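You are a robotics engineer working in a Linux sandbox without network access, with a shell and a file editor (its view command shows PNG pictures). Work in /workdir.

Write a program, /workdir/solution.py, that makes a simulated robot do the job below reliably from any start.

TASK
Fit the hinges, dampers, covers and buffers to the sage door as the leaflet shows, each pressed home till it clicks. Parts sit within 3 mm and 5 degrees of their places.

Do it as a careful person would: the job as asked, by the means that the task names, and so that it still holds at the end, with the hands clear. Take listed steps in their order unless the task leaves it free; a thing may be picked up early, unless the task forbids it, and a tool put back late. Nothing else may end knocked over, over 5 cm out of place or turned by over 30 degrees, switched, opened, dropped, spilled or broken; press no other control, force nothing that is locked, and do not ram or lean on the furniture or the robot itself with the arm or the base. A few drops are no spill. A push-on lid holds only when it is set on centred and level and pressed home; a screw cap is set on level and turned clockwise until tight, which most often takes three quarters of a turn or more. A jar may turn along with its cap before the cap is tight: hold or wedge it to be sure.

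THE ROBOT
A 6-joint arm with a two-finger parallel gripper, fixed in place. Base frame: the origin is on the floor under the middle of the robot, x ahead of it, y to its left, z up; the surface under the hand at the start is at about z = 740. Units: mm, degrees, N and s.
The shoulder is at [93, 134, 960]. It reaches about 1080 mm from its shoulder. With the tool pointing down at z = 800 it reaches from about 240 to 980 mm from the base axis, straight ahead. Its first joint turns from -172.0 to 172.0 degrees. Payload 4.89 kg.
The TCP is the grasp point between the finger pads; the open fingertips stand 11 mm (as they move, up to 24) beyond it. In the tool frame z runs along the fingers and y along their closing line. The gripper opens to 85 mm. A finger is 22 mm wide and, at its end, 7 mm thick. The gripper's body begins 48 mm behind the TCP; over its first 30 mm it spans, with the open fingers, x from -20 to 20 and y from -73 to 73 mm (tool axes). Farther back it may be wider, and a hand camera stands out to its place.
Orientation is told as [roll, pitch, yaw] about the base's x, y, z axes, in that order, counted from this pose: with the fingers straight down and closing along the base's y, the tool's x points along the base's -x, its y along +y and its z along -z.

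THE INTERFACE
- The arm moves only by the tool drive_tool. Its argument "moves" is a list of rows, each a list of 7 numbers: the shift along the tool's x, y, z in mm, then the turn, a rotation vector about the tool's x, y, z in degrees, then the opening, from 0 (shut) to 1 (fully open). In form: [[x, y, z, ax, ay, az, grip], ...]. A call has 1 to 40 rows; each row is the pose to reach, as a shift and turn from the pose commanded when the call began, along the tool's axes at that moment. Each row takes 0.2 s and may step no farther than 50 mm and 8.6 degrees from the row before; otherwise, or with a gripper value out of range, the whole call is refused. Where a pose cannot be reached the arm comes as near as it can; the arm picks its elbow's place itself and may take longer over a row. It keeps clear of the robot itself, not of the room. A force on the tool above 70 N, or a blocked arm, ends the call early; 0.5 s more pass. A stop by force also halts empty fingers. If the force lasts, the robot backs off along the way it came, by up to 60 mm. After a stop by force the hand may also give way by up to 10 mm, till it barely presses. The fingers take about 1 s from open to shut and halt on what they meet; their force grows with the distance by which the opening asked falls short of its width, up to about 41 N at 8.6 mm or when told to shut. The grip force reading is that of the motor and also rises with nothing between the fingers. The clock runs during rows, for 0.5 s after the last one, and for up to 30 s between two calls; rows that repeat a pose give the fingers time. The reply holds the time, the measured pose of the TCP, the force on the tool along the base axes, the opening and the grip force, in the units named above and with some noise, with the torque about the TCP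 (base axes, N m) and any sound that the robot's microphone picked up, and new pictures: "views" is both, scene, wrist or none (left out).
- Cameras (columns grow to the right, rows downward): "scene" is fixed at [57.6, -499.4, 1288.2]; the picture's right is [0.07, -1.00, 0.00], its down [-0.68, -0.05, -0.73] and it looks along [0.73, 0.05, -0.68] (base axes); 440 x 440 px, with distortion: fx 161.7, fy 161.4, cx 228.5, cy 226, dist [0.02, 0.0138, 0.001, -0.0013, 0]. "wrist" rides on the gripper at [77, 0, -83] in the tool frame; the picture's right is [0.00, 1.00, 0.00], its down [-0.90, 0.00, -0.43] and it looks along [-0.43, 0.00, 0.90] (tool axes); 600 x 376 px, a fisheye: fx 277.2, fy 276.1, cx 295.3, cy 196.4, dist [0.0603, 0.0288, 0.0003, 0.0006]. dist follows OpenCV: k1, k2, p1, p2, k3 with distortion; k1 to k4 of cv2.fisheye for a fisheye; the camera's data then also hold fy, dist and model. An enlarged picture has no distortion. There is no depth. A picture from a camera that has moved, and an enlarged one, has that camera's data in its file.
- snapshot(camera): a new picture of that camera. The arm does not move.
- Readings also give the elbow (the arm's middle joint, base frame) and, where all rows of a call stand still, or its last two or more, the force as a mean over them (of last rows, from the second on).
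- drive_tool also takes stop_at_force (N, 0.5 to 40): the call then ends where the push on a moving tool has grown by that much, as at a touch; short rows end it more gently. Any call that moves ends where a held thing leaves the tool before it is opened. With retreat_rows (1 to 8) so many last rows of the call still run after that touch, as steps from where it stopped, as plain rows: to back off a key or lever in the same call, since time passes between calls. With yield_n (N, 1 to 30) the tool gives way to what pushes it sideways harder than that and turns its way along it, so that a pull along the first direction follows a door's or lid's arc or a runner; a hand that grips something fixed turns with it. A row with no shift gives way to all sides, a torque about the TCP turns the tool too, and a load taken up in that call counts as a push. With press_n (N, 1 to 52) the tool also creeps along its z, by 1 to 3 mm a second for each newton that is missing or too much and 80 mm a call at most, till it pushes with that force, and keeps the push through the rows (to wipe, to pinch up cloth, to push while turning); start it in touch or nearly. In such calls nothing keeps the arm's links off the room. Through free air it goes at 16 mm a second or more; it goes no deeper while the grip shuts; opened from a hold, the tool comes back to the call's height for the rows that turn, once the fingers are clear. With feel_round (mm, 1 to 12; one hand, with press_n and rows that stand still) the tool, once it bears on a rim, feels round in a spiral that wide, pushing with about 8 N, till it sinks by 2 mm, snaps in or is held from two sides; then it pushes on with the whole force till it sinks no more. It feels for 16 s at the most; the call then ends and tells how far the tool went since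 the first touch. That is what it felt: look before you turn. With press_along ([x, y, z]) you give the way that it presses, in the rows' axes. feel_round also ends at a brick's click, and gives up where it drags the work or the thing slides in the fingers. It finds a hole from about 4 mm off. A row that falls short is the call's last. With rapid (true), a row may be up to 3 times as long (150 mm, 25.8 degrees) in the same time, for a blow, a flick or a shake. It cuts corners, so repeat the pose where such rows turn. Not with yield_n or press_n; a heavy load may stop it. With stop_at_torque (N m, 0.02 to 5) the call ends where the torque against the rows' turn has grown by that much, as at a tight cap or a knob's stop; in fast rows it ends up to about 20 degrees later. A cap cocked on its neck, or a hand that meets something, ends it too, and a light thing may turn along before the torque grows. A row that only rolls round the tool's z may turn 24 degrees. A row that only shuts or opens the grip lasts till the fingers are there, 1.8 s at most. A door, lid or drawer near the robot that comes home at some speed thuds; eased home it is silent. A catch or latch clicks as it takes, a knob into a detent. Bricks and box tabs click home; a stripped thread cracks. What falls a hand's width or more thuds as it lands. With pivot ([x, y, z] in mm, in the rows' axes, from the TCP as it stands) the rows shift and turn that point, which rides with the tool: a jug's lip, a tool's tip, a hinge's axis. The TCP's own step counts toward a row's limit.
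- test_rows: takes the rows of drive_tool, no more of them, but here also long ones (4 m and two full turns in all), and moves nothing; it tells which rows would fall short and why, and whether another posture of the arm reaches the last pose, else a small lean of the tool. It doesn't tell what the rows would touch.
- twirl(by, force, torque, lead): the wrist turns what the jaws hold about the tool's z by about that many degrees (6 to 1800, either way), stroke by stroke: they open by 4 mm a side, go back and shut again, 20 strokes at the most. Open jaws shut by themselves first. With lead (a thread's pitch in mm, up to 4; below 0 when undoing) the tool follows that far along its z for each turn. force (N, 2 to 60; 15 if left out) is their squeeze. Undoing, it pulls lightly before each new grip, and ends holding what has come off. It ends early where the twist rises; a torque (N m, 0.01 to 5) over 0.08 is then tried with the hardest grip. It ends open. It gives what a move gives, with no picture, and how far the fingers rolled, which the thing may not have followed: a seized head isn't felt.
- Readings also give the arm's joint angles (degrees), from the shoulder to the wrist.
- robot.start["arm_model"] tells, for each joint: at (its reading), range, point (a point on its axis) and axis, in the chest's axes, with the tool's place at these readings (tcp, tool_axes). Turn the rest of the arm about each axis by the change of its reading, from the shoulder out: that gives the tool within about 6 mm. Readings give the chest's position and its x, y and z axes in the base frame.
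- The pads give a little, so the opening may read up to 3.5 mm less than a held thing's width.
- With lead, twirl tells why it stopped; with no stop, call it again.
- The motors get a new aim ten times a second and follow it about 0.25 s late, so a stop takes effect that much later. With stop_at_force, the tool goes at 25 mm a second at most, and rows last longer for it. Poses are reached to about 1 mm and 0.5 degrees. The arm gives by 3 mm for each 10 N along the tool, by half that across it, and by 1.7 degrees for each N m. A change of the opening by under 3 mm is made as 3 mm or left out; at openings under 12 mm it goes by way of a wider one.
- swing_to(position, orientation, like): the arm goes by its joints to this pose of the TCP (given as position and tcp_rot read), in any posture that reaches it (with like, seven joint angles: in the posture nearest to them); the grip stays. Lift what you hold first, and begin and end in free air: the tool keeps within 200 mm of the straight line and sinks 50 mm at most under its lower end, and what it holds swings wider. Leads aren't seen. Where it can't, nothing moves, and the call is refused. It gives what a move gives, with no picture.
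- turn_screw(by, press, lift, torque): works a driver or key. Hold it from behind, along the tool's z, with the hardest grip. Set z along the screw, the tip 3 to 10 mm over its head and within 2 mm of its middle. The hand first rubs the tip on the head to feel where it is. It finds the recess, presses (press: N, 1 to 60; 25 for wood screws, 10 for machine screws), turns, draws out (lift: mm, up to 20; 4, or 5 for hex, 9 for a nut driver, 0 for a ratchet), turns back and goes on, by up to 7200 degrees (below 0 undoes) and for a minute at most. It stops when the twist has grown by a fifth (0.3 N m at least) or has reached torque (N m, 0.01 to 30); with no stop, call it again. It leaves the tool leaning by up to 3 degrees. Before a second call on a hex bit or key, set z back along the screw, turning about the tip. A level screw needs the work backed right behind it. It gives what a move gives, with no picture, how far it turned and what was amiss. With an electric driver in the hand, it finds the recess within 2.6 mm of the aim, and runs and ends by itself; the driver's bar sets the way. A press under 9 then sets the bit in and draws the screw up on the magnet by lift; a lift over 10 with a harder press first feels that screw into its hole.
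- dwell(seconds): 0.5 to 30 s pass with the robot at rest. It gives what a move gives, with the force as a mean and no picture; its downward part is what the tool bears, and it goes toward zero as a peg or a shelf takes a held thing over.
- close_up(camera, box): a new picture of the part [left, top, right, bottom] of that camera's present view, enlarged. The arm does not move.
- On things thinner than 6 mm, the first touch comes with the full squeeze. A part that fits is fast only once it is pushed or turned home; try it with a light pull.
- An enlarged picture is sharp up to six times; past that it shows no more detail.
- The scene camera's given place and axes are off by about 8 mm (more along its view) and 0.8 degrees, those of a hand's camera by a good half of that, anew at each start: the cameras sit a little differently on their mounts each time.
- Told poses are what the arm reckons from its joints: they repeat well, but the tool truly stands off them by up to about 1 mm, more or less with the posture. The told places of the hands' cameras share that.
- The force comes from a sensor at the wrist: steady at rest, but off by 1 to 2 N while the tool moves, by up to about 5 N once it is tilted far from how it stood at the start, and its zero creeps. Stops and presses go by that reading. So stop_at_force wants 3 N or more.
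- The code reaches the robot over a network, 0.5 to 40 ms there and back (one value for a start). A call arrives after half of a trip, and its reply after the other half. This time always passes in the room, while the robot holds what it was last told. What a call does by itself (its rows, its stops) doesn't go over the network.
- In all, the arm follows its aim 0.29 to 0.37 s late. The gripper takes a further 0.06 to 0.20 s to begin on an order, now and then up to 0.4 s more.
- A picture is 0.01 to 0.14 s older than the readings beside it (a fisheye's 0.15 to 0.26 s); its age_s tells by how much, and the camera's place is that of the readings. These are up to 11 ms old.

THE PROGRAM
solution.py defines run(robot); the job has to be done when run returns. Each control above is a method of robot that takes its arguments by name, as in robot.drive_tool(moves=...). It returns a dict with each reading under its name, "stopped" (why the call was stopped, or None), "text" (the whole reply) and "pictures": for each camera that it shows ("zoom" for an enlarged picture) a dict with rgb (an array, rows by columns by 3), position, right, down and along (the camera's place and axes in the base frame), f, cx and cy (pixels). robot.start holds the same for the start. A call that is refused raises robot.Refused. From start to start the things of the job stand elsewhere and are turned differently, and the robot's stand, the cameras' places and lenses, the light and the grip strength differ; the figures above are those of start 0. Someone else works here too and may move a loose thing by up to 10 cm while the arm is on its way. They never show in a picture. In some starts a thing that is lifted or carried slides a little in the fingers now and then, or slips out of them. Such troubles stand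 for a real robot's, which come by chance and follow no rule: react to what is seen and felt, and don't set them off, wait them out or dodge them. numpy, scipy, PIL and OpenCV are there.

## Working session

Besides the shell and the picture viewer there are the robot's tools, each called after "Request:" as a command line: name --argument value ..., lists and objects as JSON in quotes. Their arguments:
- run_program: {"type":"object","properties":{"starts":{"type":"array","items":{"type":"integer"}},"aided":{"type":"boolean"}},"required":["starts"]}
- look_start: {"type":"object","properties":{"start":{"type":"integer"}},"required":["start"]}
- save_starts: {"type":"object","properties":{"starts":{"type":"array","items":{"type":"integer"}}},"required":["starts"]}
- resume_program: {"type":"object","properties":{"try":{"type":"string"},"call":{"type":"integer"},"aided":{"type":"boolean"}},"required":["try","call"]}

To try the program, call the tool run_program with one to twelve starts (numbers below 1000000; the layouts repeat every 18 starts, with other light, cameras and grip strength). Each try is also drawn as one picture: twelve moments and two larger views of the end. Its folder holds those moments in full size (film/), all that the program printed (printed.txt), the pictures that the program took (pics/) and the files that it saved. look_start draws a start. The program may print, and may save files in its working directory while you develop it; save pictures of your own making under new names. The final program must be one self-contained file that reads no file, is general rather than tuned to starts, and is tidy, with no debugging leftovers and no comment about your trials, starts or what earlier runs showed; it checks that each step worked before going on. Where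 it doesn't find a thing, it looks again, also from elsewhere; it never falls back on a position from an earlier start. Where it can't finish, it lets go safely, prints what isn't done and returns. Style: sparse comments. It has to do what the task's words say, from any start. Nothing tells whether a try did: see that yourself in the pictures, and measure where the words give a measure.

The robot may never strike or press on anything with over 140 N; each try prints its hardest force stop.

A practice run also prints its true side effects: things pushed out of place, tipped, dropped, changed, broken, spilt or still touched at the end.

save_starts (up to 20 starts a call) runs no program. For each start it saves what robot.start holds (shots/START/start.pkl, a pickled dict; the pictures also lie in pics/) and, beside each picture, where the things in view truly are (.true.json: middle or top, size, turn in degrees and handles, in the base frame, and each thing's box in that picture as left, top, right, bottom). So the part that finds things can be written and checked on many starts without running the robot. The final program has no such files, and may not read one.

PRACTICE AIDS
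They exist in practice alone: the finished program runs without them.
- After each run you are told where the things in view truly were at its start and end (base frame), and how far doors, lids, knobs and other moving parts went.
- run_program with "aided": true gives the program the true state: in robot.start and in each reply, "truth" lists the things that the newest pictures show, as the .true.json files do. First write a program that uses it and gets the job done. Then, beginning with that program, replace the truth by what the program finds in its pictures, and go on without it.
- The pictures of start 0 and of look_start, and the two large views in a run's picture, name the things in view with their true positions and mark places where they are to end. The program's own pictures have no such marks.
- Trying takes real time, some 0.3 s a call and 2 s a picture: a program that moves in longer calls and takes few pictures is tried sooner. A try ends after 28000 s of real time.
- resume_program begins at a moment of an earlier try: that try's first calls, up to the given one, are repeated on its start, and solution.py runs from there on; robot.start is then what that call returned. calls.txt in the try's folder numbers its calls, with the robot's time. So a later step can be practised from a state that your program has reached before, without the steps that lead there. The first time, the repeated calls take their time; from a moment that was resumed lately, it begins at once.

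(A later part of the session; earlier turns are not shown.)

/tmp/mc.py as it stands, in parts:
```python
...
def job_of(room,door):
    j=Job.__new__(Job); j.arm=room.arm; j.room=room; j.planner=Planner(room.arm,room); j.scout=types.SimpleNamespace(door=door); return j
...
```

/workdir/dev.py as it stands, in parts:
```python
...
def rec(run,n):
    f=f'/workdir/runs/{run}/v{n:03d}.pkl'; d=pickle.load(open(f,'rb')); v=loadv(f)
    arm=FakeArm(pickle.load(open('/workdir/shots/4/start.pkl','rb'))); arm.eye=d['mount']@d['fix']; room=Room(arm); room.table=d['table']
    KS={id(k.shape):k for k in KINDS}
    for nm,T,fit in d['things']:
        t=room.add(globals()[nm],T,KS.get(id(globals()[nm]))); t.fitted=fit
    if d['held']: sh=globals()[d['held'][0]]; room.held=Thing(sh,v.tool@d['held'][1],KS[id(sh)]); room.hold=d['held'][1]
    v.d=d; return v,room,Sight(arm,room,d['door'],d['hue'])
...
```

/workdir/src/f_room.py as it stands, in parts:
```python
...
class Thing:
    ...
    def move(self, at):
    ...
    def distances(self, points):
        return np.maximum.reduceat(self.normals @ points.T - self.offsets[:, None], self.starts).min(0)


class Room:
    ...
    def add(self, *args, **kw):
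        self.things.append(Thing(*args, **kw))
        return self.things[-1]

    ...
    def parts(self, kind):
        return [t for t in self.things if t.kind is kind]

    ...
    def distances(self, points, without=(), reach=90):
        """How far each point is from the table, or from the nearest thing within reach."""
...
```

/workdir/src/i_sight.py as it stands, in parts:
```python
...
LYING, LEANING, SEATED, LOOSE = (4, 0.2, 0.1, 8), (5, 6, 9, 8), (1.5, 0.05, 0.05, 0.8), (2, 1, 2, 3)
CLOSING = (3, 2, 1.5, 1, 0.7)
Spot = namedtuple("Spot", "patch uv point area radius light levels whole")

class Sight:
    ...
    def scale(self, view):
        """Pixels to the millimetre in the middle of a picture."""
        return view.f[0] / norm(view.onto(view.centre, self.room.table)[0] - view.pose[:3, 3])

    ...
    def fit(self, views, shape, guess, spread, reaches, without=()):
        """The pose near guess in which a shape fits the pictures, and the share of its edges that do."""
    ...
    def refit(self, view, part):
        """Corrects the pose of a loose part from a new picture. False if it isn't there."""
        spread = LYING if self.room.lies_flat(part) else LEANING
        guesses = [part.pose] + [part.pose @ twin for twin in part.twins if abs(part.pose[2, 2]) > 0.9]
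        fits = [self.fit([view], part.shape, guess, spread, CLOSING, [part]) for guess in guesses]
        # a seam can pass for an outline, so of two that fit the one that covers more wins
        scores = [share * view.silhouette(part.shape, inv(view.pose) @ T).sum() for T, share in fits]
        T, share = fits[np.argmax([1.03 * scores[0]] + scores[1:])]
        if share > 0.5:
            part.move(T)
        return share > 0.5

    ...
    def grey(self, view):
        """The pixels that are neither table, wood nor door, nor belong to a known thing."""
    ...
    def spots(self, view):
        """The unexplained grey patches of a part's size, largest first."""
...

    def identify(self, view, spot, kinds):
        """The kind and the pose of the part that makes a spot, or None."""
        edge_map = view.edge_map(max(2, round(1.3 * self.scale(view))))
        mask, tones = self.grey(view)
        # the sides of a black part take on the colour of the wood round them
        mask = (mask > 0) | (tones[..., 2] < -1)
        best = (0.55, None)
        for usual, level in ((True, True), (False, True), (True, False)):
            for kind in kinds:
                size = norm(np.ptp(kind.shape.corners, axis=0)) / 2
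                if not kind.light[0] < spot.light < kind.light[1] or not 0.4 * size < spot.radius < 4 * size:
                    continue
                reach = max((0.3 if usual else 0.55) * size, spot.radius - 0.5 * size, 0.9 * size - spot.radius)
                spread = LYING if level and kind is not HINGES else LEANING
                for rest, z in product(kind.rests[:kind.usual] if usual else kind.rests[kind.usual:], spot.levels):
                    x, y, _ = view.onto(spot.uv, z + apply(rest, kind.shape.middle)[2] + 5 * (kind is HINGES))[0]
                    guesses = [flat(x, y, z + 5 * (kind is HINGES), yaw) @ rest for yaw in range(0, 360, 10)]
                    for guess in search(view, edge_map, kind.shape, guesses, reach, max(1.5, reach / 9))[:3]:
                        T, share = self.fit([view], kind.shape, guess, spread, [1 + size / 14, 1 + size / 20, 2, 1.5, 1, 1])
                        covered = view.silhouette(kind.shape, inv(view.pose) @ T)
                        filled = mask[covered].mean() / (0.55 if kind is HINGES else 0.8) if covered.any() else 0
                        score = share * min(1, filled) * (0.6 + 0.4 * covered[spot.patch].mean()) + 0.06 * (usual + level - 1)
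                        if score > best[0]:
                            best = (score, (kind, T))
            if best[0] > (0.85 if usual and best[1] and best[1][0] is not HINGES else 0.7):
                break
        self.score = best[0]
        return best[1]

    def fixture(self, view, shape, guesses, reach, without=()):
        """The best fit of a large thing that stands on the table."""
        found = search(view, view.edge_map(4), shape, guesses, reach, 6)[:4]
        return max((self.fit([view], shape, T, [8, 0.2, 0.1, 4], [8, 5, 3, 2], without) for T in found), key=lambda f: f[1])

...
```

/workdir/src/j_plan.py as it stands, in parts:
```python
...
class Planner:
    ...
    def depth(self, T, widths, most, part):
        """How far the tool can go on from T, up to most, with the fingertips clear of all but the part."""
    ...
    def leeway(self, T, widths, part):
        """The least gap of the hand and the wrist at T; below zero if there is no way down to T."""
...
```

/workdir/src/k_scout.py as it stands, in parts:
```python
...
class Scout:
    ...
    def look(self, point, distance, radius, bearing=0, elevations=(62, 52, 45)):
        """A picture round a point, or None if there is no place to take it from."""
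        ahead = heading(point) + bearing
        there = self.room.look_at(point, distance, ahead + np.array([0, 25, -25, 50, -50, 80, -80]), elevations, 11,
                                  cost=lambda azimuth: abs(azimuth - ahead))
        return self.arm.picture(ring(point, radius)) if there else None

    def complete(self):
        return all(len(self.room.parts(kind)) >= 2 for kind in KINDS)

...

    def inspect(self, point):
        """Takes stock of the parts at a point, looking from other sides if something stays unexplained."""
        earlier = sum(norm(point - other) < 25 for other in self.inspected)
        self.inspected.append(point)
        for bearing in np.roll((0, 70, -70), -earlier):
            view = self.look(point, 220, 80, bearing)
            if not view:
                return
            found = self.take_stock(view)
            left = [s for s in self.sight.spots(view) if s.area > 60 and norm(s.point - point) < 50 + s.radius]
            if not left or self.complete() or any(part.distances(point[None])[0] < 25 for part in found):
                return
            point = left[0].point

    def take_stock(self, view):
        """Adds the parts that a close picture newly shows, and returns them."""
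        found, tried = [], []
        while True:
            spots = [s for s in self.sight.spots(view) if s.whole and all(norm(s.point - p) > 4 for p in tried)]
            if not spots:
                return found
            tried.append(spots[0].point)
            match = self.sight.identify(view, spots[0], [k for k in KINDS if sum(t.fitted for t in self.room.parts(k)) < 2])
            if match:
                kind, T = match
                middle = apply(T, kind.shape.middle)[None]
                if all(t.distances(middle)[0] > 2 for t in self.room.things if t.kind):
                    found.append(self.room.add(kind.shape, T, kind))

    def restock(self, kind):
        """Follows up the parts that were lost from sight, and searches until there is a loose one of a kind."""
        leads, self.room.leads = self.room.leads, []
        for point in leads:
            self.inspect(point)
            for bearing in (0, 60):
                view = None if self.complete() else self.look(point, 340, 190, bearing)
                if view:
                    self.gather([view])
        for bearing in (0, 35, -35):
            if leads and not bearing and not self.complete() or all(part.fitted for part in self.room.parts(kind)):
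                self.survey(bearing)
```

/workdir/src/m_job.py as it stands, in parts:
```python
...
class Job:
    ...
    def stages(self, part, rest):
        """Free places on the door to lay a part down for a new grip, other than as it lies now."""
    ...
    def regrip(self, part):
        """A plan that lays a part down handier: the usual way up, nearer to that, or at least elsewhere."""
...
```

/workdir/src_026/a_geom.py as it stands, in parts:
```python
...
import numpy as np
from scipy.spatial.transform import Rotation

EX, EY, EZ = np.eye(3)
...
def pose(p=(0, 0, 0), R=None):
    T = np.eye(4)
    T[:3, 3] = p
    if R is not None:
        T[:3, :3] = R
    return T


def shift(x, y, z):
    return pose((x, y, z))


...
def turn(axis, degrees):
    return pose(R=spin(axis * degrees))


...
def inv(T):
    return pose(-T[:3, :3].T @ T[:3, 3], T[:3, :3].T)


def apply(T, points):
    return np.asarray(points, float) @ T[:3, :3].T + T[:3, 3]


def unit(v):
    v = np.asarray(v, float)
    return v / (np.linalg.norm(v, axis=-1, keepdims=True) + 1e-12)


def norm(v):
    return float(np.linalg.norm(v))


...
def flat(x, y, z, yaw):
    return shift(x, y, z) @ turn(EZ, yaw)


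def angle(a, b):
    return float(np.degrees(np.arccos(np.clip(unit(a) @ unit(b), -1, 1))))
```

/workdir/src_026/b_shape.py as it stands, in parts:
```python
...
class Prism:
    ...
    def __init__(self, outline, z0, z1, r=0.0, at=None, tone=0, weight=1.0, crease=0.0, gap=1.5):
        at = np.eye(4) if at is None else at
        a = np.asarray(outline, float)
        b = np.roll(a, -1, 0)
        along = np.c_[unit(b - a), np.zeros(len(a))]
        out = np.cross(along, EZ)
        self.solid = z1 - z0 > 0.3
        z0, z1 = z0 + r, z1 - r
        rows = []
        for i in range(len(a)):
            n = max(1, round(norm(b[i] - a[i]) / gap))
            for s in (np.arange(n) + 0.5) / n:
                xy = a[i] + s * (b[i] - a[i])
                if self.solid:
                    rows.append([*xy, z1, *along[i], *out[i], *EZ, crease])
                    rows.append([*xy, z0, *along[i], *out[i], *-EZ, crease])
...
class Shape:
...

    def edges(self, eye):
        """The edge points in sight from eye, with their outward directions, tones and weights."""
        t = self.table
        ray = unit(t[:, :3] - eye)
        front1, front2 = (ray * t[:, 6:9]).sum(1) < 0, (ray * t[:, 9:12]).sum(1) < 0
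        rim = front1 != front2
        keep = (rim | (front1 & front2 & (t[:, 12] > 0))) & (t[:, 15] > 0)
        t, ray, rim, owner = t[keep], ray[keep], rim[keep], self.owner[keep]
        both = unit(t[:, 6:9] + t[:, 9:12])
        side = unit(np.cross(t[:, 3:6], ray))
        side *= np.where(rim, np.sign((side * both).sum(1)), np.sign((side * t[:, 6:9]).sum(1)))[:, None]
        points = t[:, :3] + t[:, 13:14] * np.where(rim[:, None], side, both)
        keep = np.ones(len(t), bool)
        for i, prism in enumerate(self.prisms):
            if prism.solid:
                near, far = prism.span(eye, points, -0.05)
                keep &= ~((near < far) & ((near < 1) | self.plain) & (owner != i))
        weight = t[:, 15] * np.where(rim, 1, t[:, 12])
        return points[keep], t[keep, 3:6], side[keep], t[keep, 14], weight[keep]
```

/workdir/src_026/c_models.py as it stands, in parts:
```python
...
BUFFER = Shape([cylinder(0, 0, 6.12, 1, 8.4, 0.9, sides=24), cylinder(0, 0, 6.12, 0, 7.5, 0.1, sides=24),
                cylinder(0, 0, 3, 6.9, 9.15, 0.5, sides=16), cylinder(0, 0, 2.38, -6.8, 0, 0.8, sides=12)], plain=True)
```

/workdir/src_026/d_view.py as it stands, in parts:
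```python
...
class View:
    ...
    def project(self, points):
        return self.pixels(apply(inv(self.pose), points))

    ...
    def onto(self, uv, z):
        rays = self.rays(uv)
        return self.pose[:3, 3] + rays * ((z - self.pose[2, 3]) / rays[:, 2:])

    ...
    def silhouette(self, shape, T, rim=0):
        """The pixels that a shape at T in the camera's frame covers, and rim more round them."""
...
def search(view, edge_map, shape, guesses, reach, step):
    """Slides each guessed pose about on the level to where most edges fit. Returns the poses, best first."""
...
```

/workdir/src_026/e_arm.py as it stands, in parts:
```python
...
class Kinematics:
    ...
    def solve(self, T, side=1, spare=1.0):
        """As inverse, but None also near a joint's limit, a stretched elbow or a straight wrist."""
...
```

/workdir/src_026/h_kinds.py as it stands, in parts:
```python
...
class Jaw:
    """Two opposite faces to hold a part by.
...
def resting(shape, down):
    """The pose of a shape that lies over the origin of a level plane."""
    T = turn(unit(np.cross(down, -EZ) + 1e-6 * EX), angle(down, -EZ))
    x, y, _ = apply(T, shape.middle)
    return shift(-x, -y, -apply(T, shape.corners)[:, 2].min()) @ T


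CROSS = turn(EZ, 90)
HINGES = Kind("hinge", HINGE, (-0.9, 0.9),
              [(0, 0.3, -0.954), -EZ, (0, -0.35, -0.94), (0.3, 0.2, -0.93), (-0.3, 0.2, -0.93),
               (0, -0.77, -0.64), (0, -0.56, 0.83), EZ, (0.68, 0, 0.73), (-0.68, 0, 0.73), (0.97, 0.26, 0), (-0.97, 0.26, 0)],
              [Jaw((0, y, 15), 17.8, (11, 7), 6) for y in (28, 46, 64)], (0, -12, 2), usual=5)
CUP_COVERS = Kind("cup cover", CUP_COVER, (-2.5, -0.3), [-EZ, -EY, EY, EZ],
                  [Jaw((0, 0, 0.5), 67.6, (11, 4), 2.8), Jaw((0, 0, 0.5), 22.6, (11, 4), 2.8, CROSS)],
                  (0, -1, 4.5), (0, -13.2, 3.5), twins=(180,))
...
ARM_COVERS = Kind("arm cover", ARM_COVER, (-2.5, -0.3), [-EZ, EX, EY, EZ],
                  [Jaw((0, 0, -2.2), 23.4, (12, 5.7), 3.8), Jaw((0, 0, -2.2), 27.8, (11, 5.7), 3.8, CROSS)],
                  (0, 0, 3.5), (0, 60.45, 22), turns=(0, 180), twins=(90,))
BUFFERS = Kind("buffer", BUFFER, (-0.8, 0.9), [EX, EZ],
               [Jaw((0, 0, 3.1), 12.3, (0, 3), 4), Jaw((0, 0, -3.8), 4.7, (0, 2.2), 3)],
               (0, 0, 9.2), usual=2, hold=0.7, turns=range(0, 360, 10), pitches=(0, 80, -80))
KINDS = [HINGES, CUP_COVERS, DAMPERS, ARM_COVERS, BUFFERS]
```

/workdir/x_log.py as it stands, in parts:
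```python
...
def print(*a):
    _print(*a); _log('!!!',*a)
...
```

View /workdir/view/out.png

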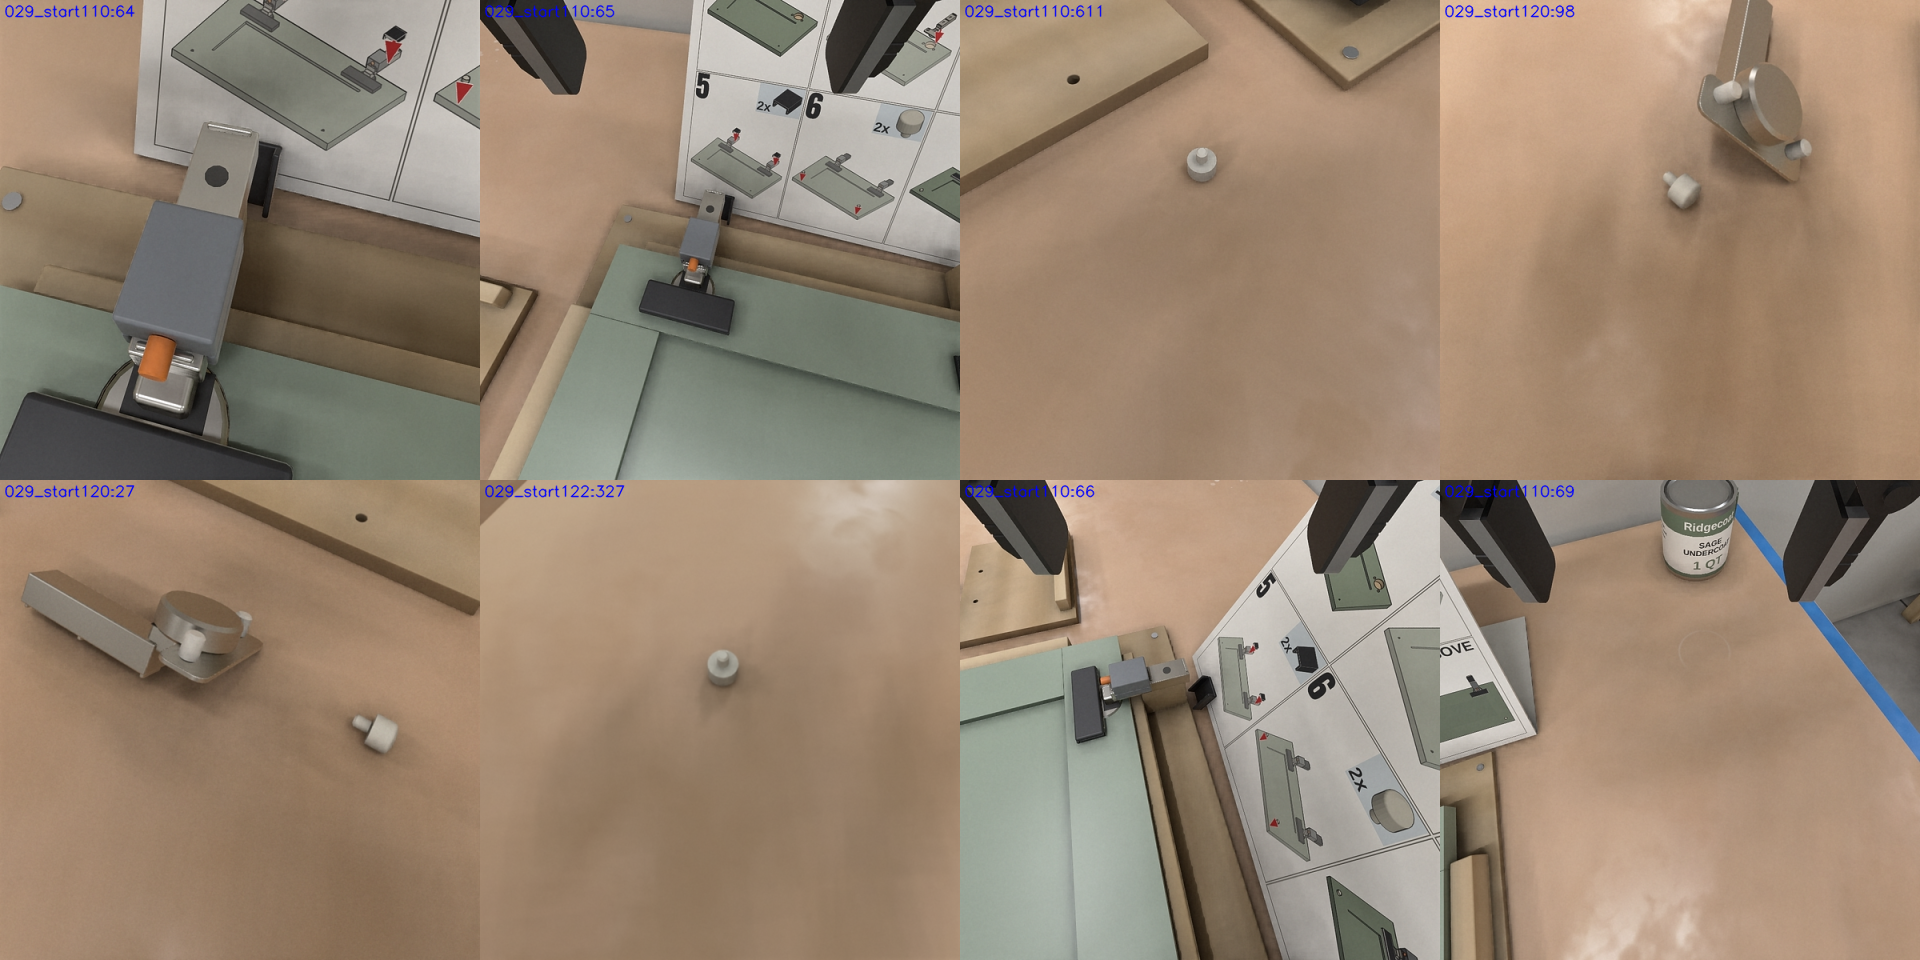

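```bash
cd /workdir; export OMP_NUM_THREADS=1; cat > /tmp/j8.py <<'E'
__name__='x'
exec(open('/tmp/mc.py').read())
v,room,S=rec('029_start110',611); door=v.d['door']
print([(t.kind.name,apply(inv(door),t.middle).round(),t.fitted) for t in room.things if t.kind and not t.fitted])
r=S.identify(v,S.spots(v)[0],[BUFFERS]); j=job_of(room,door); part=room.add(BUFFER,r[1],BUFFERS)
P=j.planner; old=P.landing; cnt={}
def landing(part,goals,jaw,grip,covered,depth,hold):
    r=old(part,goals,jaw,grip,covered,depth,hold); T=part.pose@grip
    n=sum(P.arm.kin.solve(g@grip,1) is not None for g in goals)
    print('landing w',jaw.width,'leanpick',round(angle(T[:3,2],-EZ)),'cam up',round(T[2,0],2),'depth',depth,'cov',np.mean(covered<=depth).round(2),'goals',len(goals),'reach',n,'end lean',round(angle((goals[0]@grip)[:3,2],-EZ)),r and r[:2]); return r
P.landing=landing
t0=time.time(); print(len(j.stages(part,BUFFERS.rests[0])),j.regrip(part) is not None,time.time()-t0)
E
python3 /tmp/j8.py | tail -30; grep -A14 "===== left buffer" runs/027_start109/log.txt | grep "pick \|set" | cut -c1-150;  grep "pick buffer" runs/026_start8/log.txt | cut -c1-150
```

```text
landing w 12.3 leanpick 30 cam up -0.5 depth 4 cov 1.0 goals 12 reach 8 end lean 60 None
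landing w 12.3 leanpick 60 cam up 0.87 depth 4 cov 0.82 goals 12 reach 11 end lean 30 None
landing w 12.3 leanpick 40 cam up 0.64 depth 1.5 cov 0.64 goals 12 reach 11 end lean 50 None
landing w 12.3 leanpick 40 cam up -0.64 depth 1.5 cov 0.64 goals 12 reach 10 end lean 50 None
landing w 12.3 leanpick 40 cam up 0.64 depth 4 cov 1.0 goals 12 reach 11 end lean 50 None
landing w 4.7 leanpick 20 cam up -0.34 depth 3 cov 0.91 goals 12 reach 8 end lean 70 None
landing w 4.7 leanpick 20 cam up 0.34 depth 3 cov 0.91 goals 12 reach 9 end lean 70 None
landing w 12.3 leanpick 40 cam up -0.64 depth 4 cov 1.0 goals 12 reach 10 end lean 50 None
landing w 12.3 leanpick 50 cam up 0.77 depth 0.5 cov 0.36 goals 12 reach 11 end lean 40 None
landing w 4.7 leanpick 30 cam up 0.5 depth 3 cov 1.0 goals 12 reach 9 end lean 60 None
landing w 4.7 leanpick 30 cam up -0.5 depth 3 cov 1.0 goals 12 reach 8 end lean 60 None
landing w 12.3 leanpick 50 cam up 0.77 depth 4 cov 0.91 goals 12 reach 11 end lean 40 None
landing w 4.7 leanpick 40 cam up 0.64 depth 3 cov 1.0 goals 12 reach 11 end lean 50 None
landing w 4.7 leanpick 10 cam up 0.17 depth 3 cov 0.91 goals 12 reach 7 end lean 80 None
landing w 4.7 leanpick 10 cam up 0.17 depth 3 cov 0.91 goals 12 reach 7 end lean 80 None
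landing w 4.7 leanpick 10 cam up -0.17 depth 3 cov 0.91 goals 12 reach 6 end lean 80 None
landing w 4.7 leanpick 10 cam up -0.17 depth 3 cov 0.91 goals 12 reach 6 end lean 80 None
landing w 4.7 leanpick 40 cam up -0.64 depth 3 cov 1.0 goals 12 reach 10 end lean 50 None
landing w 12.3 leanpick 60 cam up 0.87 depth 4 cov 0.82 goals 12 reach 11 end lean 30 None
landing w 4.7 leanpick 20 cam up 0.34 depth 3 cov 0.91 goals 12 reach 9 end lean 70 None
landing w 4.7 leanpick 20 cam up -0.34 depth 3 cov 0.91 goals 12 reach 8 end lean 70 None
landing w 4.7 leanpick 50 cam up 0.77 depth 3 cov 1.0 goals 12 reach 11 end lean 40 None
landing w 4.7 leanpick 30 cam up 0.5 depth 3 cov 1.0 goals 12 reach 9 end lean 60 None
landing w 4.7 leanpick 30 cam up -0.5 depth 3 cov 1.0 goals 12 reach 8 end lean 60 None
landing w 4.7 leanpick 60 cam up 0.87 depth 3 cov 1.0 goals 12 reach 11 end lean 30 None
landing w 4.7 leanpick 40 cam up 0.64 depth 3 cov 1.0 goals 12 reach 11 end lean 50 None
landing w 4.7 leanpick 40 cam up -0.64 depth 3 cov 1.0 goals 12 reach 10 end lean 50 None
landing w 4.7 leanpick 50 cam up 0.77 depth 3 cov 1.0 goals 12 reach 11 end lean 40 None
landing w 4.7 leanpick 60 cam up 0.87 depth 3 cov 1.0 goals 12 reach 11 end lean 30 None
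12 False 25.358728647232056
[ 406.2 c244 v48] pick buffer [-110.  -145.1  -38. ] cost 96 w 4.7 open 25 lean 30/60 [-18.53   3.27 -18.38]
[ 434.0 c251 v49] set down [ -9.8 -16.9  19. ]
[ 449.5 c258 v49] pick buffer [0.  0.  0.2] cost 151 w 12.3 open 32 lean 10/80 [-19.94   3.52  15.81]
[ 428.3 c243 v51] pick buffer [-234.3 -235.   -39.8] cost 158 w 12.3 open 32 lean 10/80 [-20.25   0.    15.81]
[ 462.3 c262 v54] pick buffer [-103.6 -144.3  -38. ] cost 98 w 4.7 open 25 lean 30/60 [-18.53  -3.27 -18.38]
[ 505.4 c279 v56] pick buffer [-1.3  1.8  0.2] cost 151 w 12.3 open 32 lean 10/80 [-20.25   0.    15.81]
```

```bash
cd /workdir; export OMP_NUM_THREADS=1; cat > /tmp/j9.py <<'E'
__name__='x'
exec(open('/tmp/mc.py').read())
v,room,S=rec('029_start110',611); door=v.d['door']
print([(t.kind.name,apply(inv(door),t.middle).round(),t.fitted) for t in room.things if t.kind and not t.fitted])
print(room.table,door[2,3])
E
python3 /tmp/j9.py; grep "identify.*buffer" runs/029_start110/log.txt | sed 's/array//g' | cut -c1-150 | awk '{k=$5 $6 $7; if(!(k in s)){s[k]=1; print}}' | head -12; grep -h "stock" runs/027_start*/log.txt | cut -d']' -f2 | sort | uniq -c
```

```text
[('buffer', array([-123.,  123.,  -31.]), False), ('buffer', array([-109.,  115.,    0.]), False)]
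740.0689750950586 786.0689750950586
[  58.8 c41 v18]   identify [-360.6  -95.8  -38. ] 143 7 0.06 -> ('buffer', ([-362.1,  -94.4,  -39.8]), ([ 1., -0., -0.])) 1.04 0.4s
[  58.8 c41 v18]   identify [-296.4 -135.9  -38. ] 137 8 0.12 -> ('buffer', ([-297. , -134.9,  -39.8]), ([ 1., -0.,  0.])) 1.02 0.4s
[  91.3 c60 v22]   identify [-128.4  107.1    8. ] 250 20 -0.13 -> ('buffer', ([-122.5,  123.3,  -30.8]), ([ 1., -0., -0.])) 0.64 3.6s
[ 117.3 c72 v25]   identify [-110.4  111.5    8. ] 117 10 -0.29 -> ('buffer', ([-109.4,  115. ,    0.2]), ([ 1., -0.,  0.])) 0.55 3.5s
[2065.2 c1442 v589]   identify [-298.5 -132.4  -38. ] 139 9 -0.01 -> ('buffer', ([-300.6, -133.6,  -39.8]), ([ 1., -0., -0.])) 0.86 0.4s
[2178.1 c1516 v611]   identify [-293.  -125.7  -38. ] 142 7 0.04 -> ('buffer', ([-292.2, -124.5,  -38. ]), ([ 0., -0.,  1.])) 1.06 0.5s
[2252.1 c1555 v630]   identify [-291.7 -125.9  -38. ] 140 7 0.13 -> ('buffer', ([-292.4, -124.7,  -38. ]), ([-0., -0.,  1.])) 1.01 0.4s
[2335.1 c1601 v652]   identify [-293.  -125.4  -38. ] 140 7 0.07 -> ('buffer', ([-292.1, -124.2,  -38. ]), ([-0., -0.,  1.])) 1.06 0.3s
[2412.6 c1638 v669]   identify [-291.6 -125.7  -38. ] 139 7 -0.01 -> ('buffer', ([-292.4, -124.5,  -38. ]), ([-0., -0.,  1.])) 1.03 0.4s
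[2477.0 c1670 v684]   identify [-290.8 -124.7  -38. ] 128 6 0.15 -> ('buffer', ([-291.9, -124.8,  -38. ]), ([-0., -0.,  1.])) 0.95 0.5s
[2542.0 c1704 v700]   identify [-293.1 -125.7  -38. ] 140 7 -0.0 -> ('buffer', ([-292.2, -124.4,  -38. ]), ([-0., -0.,  1.])) 1.06 0.4s
[2599.8 c1736 v715]   identify [-291.3 -125.8  -38. ] 139 7 0.07 -> ('buffer', ([-292. , -124.5,  -38. ]), ([-0., -0.,  1.])) 1.03 0.4s
     45  stock {'hinge': 2, 'cup cover': 2, 'damper': 2, 'arm cover': 1, 'buffer': 2}
     11  stock {'hinge': 2, 'cup cover': 2, 'damper': 2, 'arm cover': 2, 'buffer': 2}
```

```bash
cd /workdir; export OMP_NUM_THREADS=1; cat > /tmp/j8.py <<'E'
__name__='x'
exec(open('/tmp/mc.py').read())
v,room,S=rec('029_start110',611); door=v.d['door']
r=S.identify(v,S.spots(v)[0],[BUFFERS]); j=job_of(room,door); part=room.add(BUFFER,r[1],BUFFERS)
P=j.planner; old=P.landing; seen=set()
def landing(part,goals,jaw,grip,covered,depth,hold):
    r=old(part,goals,jaw,grip,covered,depth,hold); T=part.pose@grip; w=(jaw.width,jaw.width+9)
    gs=[g@grip for g in goals if P.arm.kin.solve(g@grip,1) is not None]
    both=[P.depth(e,w,depth,part) for e in gs]
    if hold>.5 and max(both)>-3: print(jaw.width,'lean',round(angle(T[:3,2],-EZ)),'cam',round(T[2,0],2),'off',round(apply(inv(grip),[0,0,0])[0],1),'d',depth,'both',max(both),'cov',np.mean(covered<=max(both)).round(2),[round(P.leeway(e@shift(0,0,b),w,part)) for e,b in zip(gs,both) if b>-3])
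    return r
P.landing=landing
j.regrip(part); print([apply(inv(door),T[:3,3]).round() for T in j.stages(part,BUFFERS.rests[0])[:2]])
E
python3 /tmp/j8.py | tail -30
```

```text
4.7 lean 10 cam -0.17 off -8.3 d 3 both 3 cov 0.91 [-1, -1, -1, -1, -1, -1]
4.7 lean 10 cam 0.17 off 8.3 d 3 both 3 cov 0.91 [-1, -1, -1, -1, -1, -1, -1]
4.7 lean 10 cam 0.17 off 8.3 d 3 both 3 cov 0.91 [-1, -1, -1, -1, -1, -1, -1]
4.7 lean 10 cam -0.17 off -8.3 d 3 both 3 cov 0.91 [-1, -1, -1, -1, -1, -1]
[array([-1.,  0.,  0.]), array([-1., -1.,  0.])]
```

```bash
cd /workdir; export OMP_NUM_THREADS=1; sed -i 's/if hold>.5 and max(both)>-3:/if hold>.5 and jaw.width<5 and abs(angle(T[:3,2],-EZ)-30)<11:/' /tmp/j8.py; python3 /tmp/j8.py | tail -40 | cut -c1-120; grep -B3 -A3 "pick buffer.*w 4.7" runs/027_start109/log.txt | cut -c1-170 | head
```

```text
4.7 lean 20 cam -0.34 off 10.3 d 3 both -inf cov 0.0 []
4.7 lean 20 cam 0.34 off -10.3 d 3 both -inf cov 0.0 []
4.7 lean 30 cam 0.5 off -10.9 d 3 both -inf cov 0.0 []
4.7 lean 30 cam -0.5 off 10.9 d 3 both -inf cov 0.0 []
4.7 lean 40 cam 0.64 off -11.4 d 3 both -inf cov 0.0 []
4.7 lean 40 cam -0.64 off 11.4 d 3 both -inf cov 0.0 []
4.7 lean 20 cam 0.34 off -10.3 d 3 both -inf cov 0.0 []
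4.7 lean 20 cam -0.34 off 10.3 d 3 both -inf cov 0.0 []
4.7 lean 30 cam 0.5 off -10.9 d 3 both -inf cov 0.0 []
4.7 lean 30 cam -0.5 off 10.9 d 3 both -inf cov 0.0 []
4.7 lean 40 cam 0.64 off -11.4 d 3 both -inf cov 0.0 []
4.7 lean 40 cam -0.64 off 11.4 d 3 both -inf cov 0.0 []
[array([-1.,  0.,  0.]), array([-1., -1.,  0.])]
[ 403.4 c241 v47]   push 2 [ 0.25 -0.01 -0.14] F [-0.39 -0.36  5.9 ] w 23.6
[ 406.2 c244 v48]   fit ARM_COVER [-0.26  0.44  0.52  0.02  0.01 -0.25] 0.91
[ 406.2 c244 v48] ===== left buffer
[ 406.2 c244 v48] pick buffer [-110.  -145.1  -38. ] cost 96 w 4.7 open 25 lean 30/60 [-18.53   3.27 -18.38]
[ 426.1 c246 v49]   fit BUFFER [ 0.7  -0.   -0.01  0.    0.    0.74] 1.0
[ 434.0 c251 v49]   picked True width 4.8 24.3 [ 0.57 -0.    0.93  0.   -0.   -0.  ]
[ 434.0 c251 v49] set down [ -9.8 -16.9  19. ]
```

```bash
cd /workdir; export OMP_NUM_THREADS=1; cp -r src src_029; python3 - <<'E'
def sub(f,a,b):
    s=open(f).read(); assert s.count(a)==1,(f,a,s.count(a)); open(f,'w').write(s.replace(a,b))
def between(f,a,b,new):
    s=open(f).read(); i=s.index(a); j=s.index(b,i) if b else len(s); open(f,'w').write(s[:i]+new+s[j:])
sub('src/a_geom.py','from scipy.spatial.transform import Rotation','from scipy.optimize import nnls\nfrom scipy.spatial.transform import Rotation')
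sub('src/b_shape.py','        self.solid = z1 - z0 > 0.3\n','        self.solid, self.r = z1 - z0 > 0.3, r\n')
sub('src/b_shape.py','''    def edges(self, eye):''','''    def gaps(self, points):
        """How far points are from a shape that is made of boxes."""
        return np.min([np.linalg.norm(np.maximum(points @ p.normals.T - p.offsets + p.r, 0), axis=1) - p.r
                       for p in self.prisms], axis=0)

    def edges(self, eye):''')
open('src/d_view.py','a').write('''def relief(view, shape, T):
    """The share of the light and shade within a shape's outline that its faces and hollows explain."""
    eye = apply(inv(T), view.pose[:3, 3])
    rim = 2 * max(1, round(0.55 * view.f[0] / norm(eye))) + 1
    inner = cv2.erode(view.silhouette(shape, inv(view.pose) @ T).astype(np.uint8), np.ones((rim, rim))) > 0
    uv = np.argwhere(inner & ~view.silhouette(*view.hand, 3))[:, ::-1]
    uv = uv[::1 + len(uv) // 3000]
    rays = view.rays(uv) @ T[:3, :3]
    points = eye + rays * (norm(eye) - 40)
    for _ in range(30):
        points += rays * np.minimum(shape.gaps(points), 20)[:, None]
    hit = shape.gaps(points) < 0.1
    if hit.sum() < 100:
        return 0.0
    points, uv = points[hit], uv[hit]
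    normals = unit(np.array([shape.gaps(points + e) - shape.gaps(points - e) for e in 0.15 * np.eye(3)]).T)
    light = view.tones(0.8)[uv[:, 1], uv[:, 0], 0]
    table = np.c_[np.minimum(light, np.percentile(light, 97)), normals @ T[2, :3],
                  shape.gaps(points + 0.8 * normals), shape.gaps(points + 2.5 * normals)]
    u = (uv - uv.mean(0)) / 50
    trend = np.c_[np.ones(len(u)), u, u ** 2, u.prod(1)]
    table -= trend @ np.linalg.lstsq(trend, table, rcond=None)[0]
    return 1 - (nnls(table[:, 1:], table[:, 0])[1] / (norm(table[:, 0]) + 1e-9)) ** 2


''')
sub('src/h_kinds.py','''              [Jaw((0, y, 15), 17.8, (11, 7), 6) for y in (28, 46, 64)], (0, -12, 2), usual=5)''',
'''              [Jaw((0, y, 15), 17.8, (11, 7), 6) for y in (28, 46, 64)]
              + [Jaw((x, -11, 1), 20, (4, 1), 4, CROSS) for x in (-23, 23)], (0, -12, 2), usual=5)''')
sub('src/h_kinds.py','''KINDS = [HINGES,''','''COVERS = (CUP_COVERS, ARM_COVERS)
KINDS = [HINGES,''')
between('src/i_sight.py','    def identify(','    def fixture(','''    def guesses(self, view, edge_map, spot, kind, usual, tilts):
        """The likeliest poses of a part at a spot, for each way that it may lie."""
        size = norm(np.ptp(kind.shape.corners, axis=0)) / 2
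        if not kind.light[0] < spot.light < kind.light[1] or not 0.4 * size < spot.radius < 4 * size:
            return
        reach = max((0.3 if usual else 0.55) * size, spot.radius - 0.5 * size, 0.9 * size - spot.radius)
        for rest, tilt, z in product(kind.rests[:kind.usual] if usual else kind.rests[kind.usual:], tilts, spot.levels):
            rest = resting(kind.shape, -(tilt @ rest)[2, :3])
            z += 5 * (kind is HINGES)
            x, y, _ = view.onto(spot.uv, z + apply(rest, kind.shape.middle)[2])[0]
            poses = [flat(x, y, z, yaw) @ rest for yaw in range(0, 360, 10)]
            yield from search(view, edge_map, kind.shape, poses, reach, max(1.5, reach / 9))[:3]

    def identify(self, views, spot, kinds):
        """The kind and the pose of the part that makes a spot in the last of some pictures, or None."""
        view = views[-1]
        edge_map = view.edge_map(max(2, round(1.3 * self.scale(view))))
        mask, tones = self.grey(view)
        # the sides of a black part take on the colour of the wood round them
        mask = (mask > 0) | (tones[..., 2] < -1)

        def judge(kind, guess, level):
            size = norm(np.ptp(kind.shape.corners, axis=0)) / 2
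            T, share = self.fit(views, kind.shape, guess, LYING if level and kind is not HINGES else LEANING,
                                [1 + size / 14, 1 + size / 20, 2, 1.5, 1, 1])
            covered = view.silhouette(kind.shape, inv(view.pose) @ T)
            filled = mask[covered].mean() / (0.55 if kind is HINGES else 0.8) if covered.any() else 0
            score = share * min(1, filled) * (0.6 + 0.4 * covered[spot.patch].mean()) + 0.06 * level
            if kind in COVERS and score > 0.5:
                score += max(0, np.mean([relief(v, kind.shape, T) for v in views]) - 0.1)
            return score, kind, T

        best = (0.55, None, None)
        for usual, level, tilts, enough in STANCES:
            for kind in kinds:
                if usual and level or len(self.room.parts(kind)) < 2:
                    found = [judge(kind, T, level) for T in self.guesses(view, edge_map, spot, kind, usual, tilts)]
                    best = max([best] + found, key=lambda f: f[0])
            if best[0] > enough - 0.2 * (best[1] is HINGES):
                break
        _, kind, T = best
        if kind in COVERS:
            middle = shift(*kind.shape.middle)
            flips = [T @ middle @ turn(axis, 180) @ inv(middle) for axis in (EX, EY, EZ)]
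            best = max([best] + [judge(kind, F, level) for F in flips for level in (True, False)], key=lambda f: f[0])
        self.score = best[0]
        return best[1:] if kind else None

''')
sub('src/i_sight.py','''Spot = namedtuple(''','''UPRIGHT, TILTS = [np.eye(4)], [turn(axis, a) for axis in (EX, EY) for a in (-25, 25)]
# the ways a part may lie: the usual way up or not, level or not, how tilted, and the score that ends the search
STANCES = [(True, True, UPRIGHT, 0.92), (False, True, UPRIGHT, 0.9), (True, False, UPRIGHT, 0.85),
           (False, False, UPRIGHT, 0.8), (True, False, TILTS, 0.8), (False, False, TILTS, 0.8)]
Spot = namedtuple(''')
sub('src/i_sight.py','''        T, share = fits[np.argmax([1.03 * scores[0]] + scores[1:])]
        if share > 0.5:
            part.move(T)
''','''        best = np.argmax([1.03 * scores[0]] + scores[1:])
        T, share = fits[best]
        if share > 0.5:
            part.move(T)
            part.twins = [] if best else part.twins
''')
between('src/k_scout.py','    def inspect(','    def restock(','''    def inspect(self, point):
        """Takes stock of the parts at a point from two sides, and from a third if something stays unexplained."""
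        earlier = sum(norm(point - other) < 25 for other in self.inspected)
        self.inspected.append(point)
        views = []
        for bearing in np.roll((0, 65, -65), -earlier):
            view = self.look(point, 220, 80, bearing)
            if not view:
                continue
            found = self.take_stock([views[-1], view]) if views else []
            views.append(view)
            left = [s for s in self.sight.spots(view) if s.area > 60 and norm(s.point - point) < 50 + s.radius]
            if not left or self.complete() or any(part.distances(point[None])[0] < 25 for part in found):
                return
            point = left[0].point

    def take_stock(self, views):
        """Adds the parts that close pictures newly show, and returns them."""
        found, tried = [], []
        while True:
            spots = [s for s in self.sight.spots(views[-1]) if s.whole and all(norm(s.point - p) > 4 for p in tried)]
            if not spots:
                return found
            tried.append(spots[0].point)
            match = self.sight.identify(views, spots[0], [k for k in KINDS if sum(t.fitted for t in self.room.parts(k)) < 2])
            if match:
                kind, T = match
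                middle = apply(T, kind.shape.middle)[None]
                if all(t.distances(middle)[0] > 2 for t in self.room.things if t.kind):
                    found.append(self.room.add(kind.shape, T, kind))

''')
E
cat > /tmp/j5.py <<'E'
exec(open('/workdir/dev.py').read())
for a in sys.argv[1:]:
    run,ns=a.split(':'); ns=[int(n) for n in ns.split(',')]; v,room,S=rec(run,ns[-1]); door=v.d['door']
    room.things=[t for t in room.things if not(t.kind and not t.fitted and norm(v.project(t.middle)[0]-v.size/2)<100)]
    views=[rec(run,n)[0] for n in ns[:-1]]+[v]
    for sp in S.spots(v)[:1]:
        t0=time.time(); r=S.identify(views,sp,[k for k in KINDS if sum(t.fitted for t in room.parts(k))<2])
        tr=[o for o in v.d['truth'] or [] if r and norm(o['centre']-apply(r[1],r[0].shape.middle))<15]
        print(a[4:],int(sp.area),r and (r[0].name,apply(inv(door)@r[1],r[0].shape.middle).round(1),-r[1][2,:3].round(2)),round(S.score,2),f'{time.time()-t0:.1f}s',*[(o['centre']-apply(r[1],r[0].shape.middle),o.get('tilt')) for o in tr])
E
python3 /tmp/j5.py 027_start102:47,48 027_start102:48,49 029_start122:40,42 029_start122:42,40 029_start122:60,63 029_start120:27,28 029_start120:47,48 029_start120:48,47 029_start110:611,630 029_start120:98,99 029_start110:22 029_start110:25 | sed 's/array//g'
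```

```text
start102:47,48 156 None 0.55 4.9s
start102:48,49 103 ('arm cover', ([173.1, 135.3, -23.3]), ([-0.,  1.,  0.])) 1.12 1.2s
start122:40,42 1521 ('cup cover', ([236.3,  88.4, -36.4]), ([ 0.14, -0.03,  0.99])) 1.58 2.6s (([0.83, 1.04, 0.27]), 172)
start122:42,40 1470 ('cup cover', ([236.3,  88.4, -36.4]), ([ 0.14, -0.03,  0.99])) 1.58 2.6s (([0.83, 1.04, 0.27]), 172)
start122:60,63 826 ('damper', ([368. , -28.9, -34.5]), ([-1., -0.,  0.])) 1.05 1.7s (([0.13, 0.72, 1.37]), 90)
start120:27,28 1398 ('hinge', ([-378. ,  -99.2,  -29.9]), ([-0.68, -0.  ,  0.73])) 0.81 5.4s (([-0.44, -0.67,  1.48]), 137)
start120:47,48 608 ('cup cover', ([ 253.8, -101.5,  -35.1]), ([-0., -1.,  0.])) 0.86 3.7s (([-0.53,  0.16, -0.36]), 90)
start120:48,47 450 ('cup cover', ([ 253.8, -101.5,  -35.1]), ([-0., -1.,  0.])) 0.86 3.4s (([-0.53,  0.15, -0.36]), 90)
start110:611,630 140 ('buffer', ([-292.3, -124.7,  -38. ]), ([-0., -0.,  1.])) 1.03 0.5s (([ 0.75, -0.07, -0.08]), 180)
start120:98,99 151 ('buffer', ([-315.7, -125.3,  -39.8]), ([ 1.,  0., -0.])) 0.94 0.5s (([ 0.69, -0.37, -0.65]), 91)
start110:22 447 None 0.55 0.7s
start110:25 963 ('hinge', ([-132.9,  146.6,   -3.7]), ([-0.02,  0.6 , -0.8 ])) 0.73 29.8s (([0.31, 0.01, 0.62]), 37)
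```

```bash
cd /workdir && cat mk.sh && wc -l src/*.py && cat src/m_job.py
```

```text
#!/bin/bash
cat /workdir/src/*.py "$@" > /workdir/solution.py
   72 src/a_geom.py
  113 src/b_shape.py
   53 src/c_models.py
  197 src/d_view.py
  186 src/e_arm.py
  163 src/f_room.py
  106 src/g_door.py
   62 src/h_kinds.py
  179 src/i_sight.py
  112 src/j_plan.py
  123 src/k_scout.py
  234 src/l_hand.py
  100 src/m_job.py
 1700 total
# ---------------------------------------------------------------- the job

SIDES = ("left", "right")


class Job:
    def __init__(self, arm, room):
        self.arm, self.room = arm, room
        self.scout = Scout(arm, room)
        self.planner = Planner(arm, room)
        self.hand = Hand(arm, room, self.scout.sight, self.planner)
        self.hinges = [None, None]

    def mark(self, kind, side):
        """What a part is fitted to: a hole in the door, or a hinge."""
        if kind is HINGES:
            return Thing(BORE, self.scout.door @ shift(*BORES[side], 0))
        if kind is BUFFERS:
            return Thing(BUFFER_HOLE, self.scout.door @ shift(*BUFFER_HOLES[side], 0))
        return self.hinges[side]

    def stages(self, part, rest):
        """Free places on the door to lay a part down for a new grip, other than as it lies now."""
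        others = [t for t in self.room.things if t.kind and t is not part]
        for x, y in ((0, 0), (-60, -5), (60, -5)):
            middle = apply(self.scout.door, [[x, y, -6]])
            if all(t.distances(middle)[0] > 50 for t in others):
                places = [self.scout.door @ flat(x, y, -6, a) @ rest for a in range(0, 360, 30)]
                return [T for T in places if min(norm(twist(inv(part.pose @ same) @ T)) for same in part.kind.turns) > 70]
        return []

    def regrip(self, part):
        """A plan that lays a part down handier: the usual way up, nearer to that, or at least elsewhere."""
        kind = part.kind
        now = np.argmin([min(norm((rest @ same)[2, :3] - part.pose[2, :3]) for same in kind.turns) for rest in kind.rests])
        for rest, slight in product(kind.rests[:1] + kind.rests[kind.usual:now + 1], (False, True)):
            stages = self.stages(part, rest)
            plan = stages and self.planner.plan(part, stages, False, slight)
            if plan:
                return plan
        return None

    def choose(self, kind, seat):
        """A plan for a loose part, the part, and whether the plan fits it. One that lies in the way comes first."""
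        loose = [part for part in self.room.parts(kind) if not part.fitted]
        for parts in ([part for part in loose if part.distances(apply(seat, kind.shape.corners)).min() < 25], loose):
            for fitting in (True, False):
                options = [(self.planner.plan(part, [seat], True) if fitting else self.regrip(part), part) for part in parts]
                if any(plan for plan, _ in options):
                    return *min((option for option in options if option[0]), key=lambda option: option[0].cost), fitting
        for part in loose:
            self.room.lose(part)
        raise Trouble(f"no {kind.name} to be had")

    def attempt(self, kind, side):
        """Takes one part up and fits it, or lays it down for a better grip. Returns it if it is fitted."""
        self.scout.restock(kind)
        mark = self.mark(kind, side)
        plan, part, fitting = self.choose(kind, mark.pose @ kind.seat)
        grip = part.pose @ plan.grip
        try:
            if not self.hand.pick(part, plan):
                return None
            if fitting:
                return self.hand.insert(mark, inv(mark.pose) @ plan.goal)
            return self.hand.set_down(plan.goal @ plan.grip, plan.goal)
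        except Trouble:
            self.planner.failed.append(grip)
            raise

    def fit(self, kind, side):
        """True once a part of this kind sits at this side."""
        for _ in range(16 if self.mark(kind, side) else 0):
            try:
                part = self.attempt(kind, side)
            except (Trouble, self.arm.robot.Refused) as trouble:
                print(f"{SIDES[side]} {kind.name}: {trouble}")
                self.hand.back_off()
                continue
            if part:
                if kind is HINGES:
                    self.hinges[side] = part
                return True
        return False


def run(robot):
    arm = Arm(robot)
    room = Room(arm)
    todo = list(product(KINDS, (0, 1)))
    try:
        job = Job(arm, room)
        for kind, side in list(todo):
            if job.fit(kind, side):
                todo.remove((kind, side))
        room.look_at(job.scout.door[:3, 3], 400, [heading(job.scout.door[:3, 3])], [70, 60, 50])
    except (Trouble, robot.Refused) as trouble:
        print(trouble)
        arm.follow(arm.line(shift(0, 0, 60) @ arm.tool))
    print("not fitted: " + ", ".join(f"{SIDES[side]} {kind.name}" for kind, side in todo) if todo else "all parts are fitted")
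```

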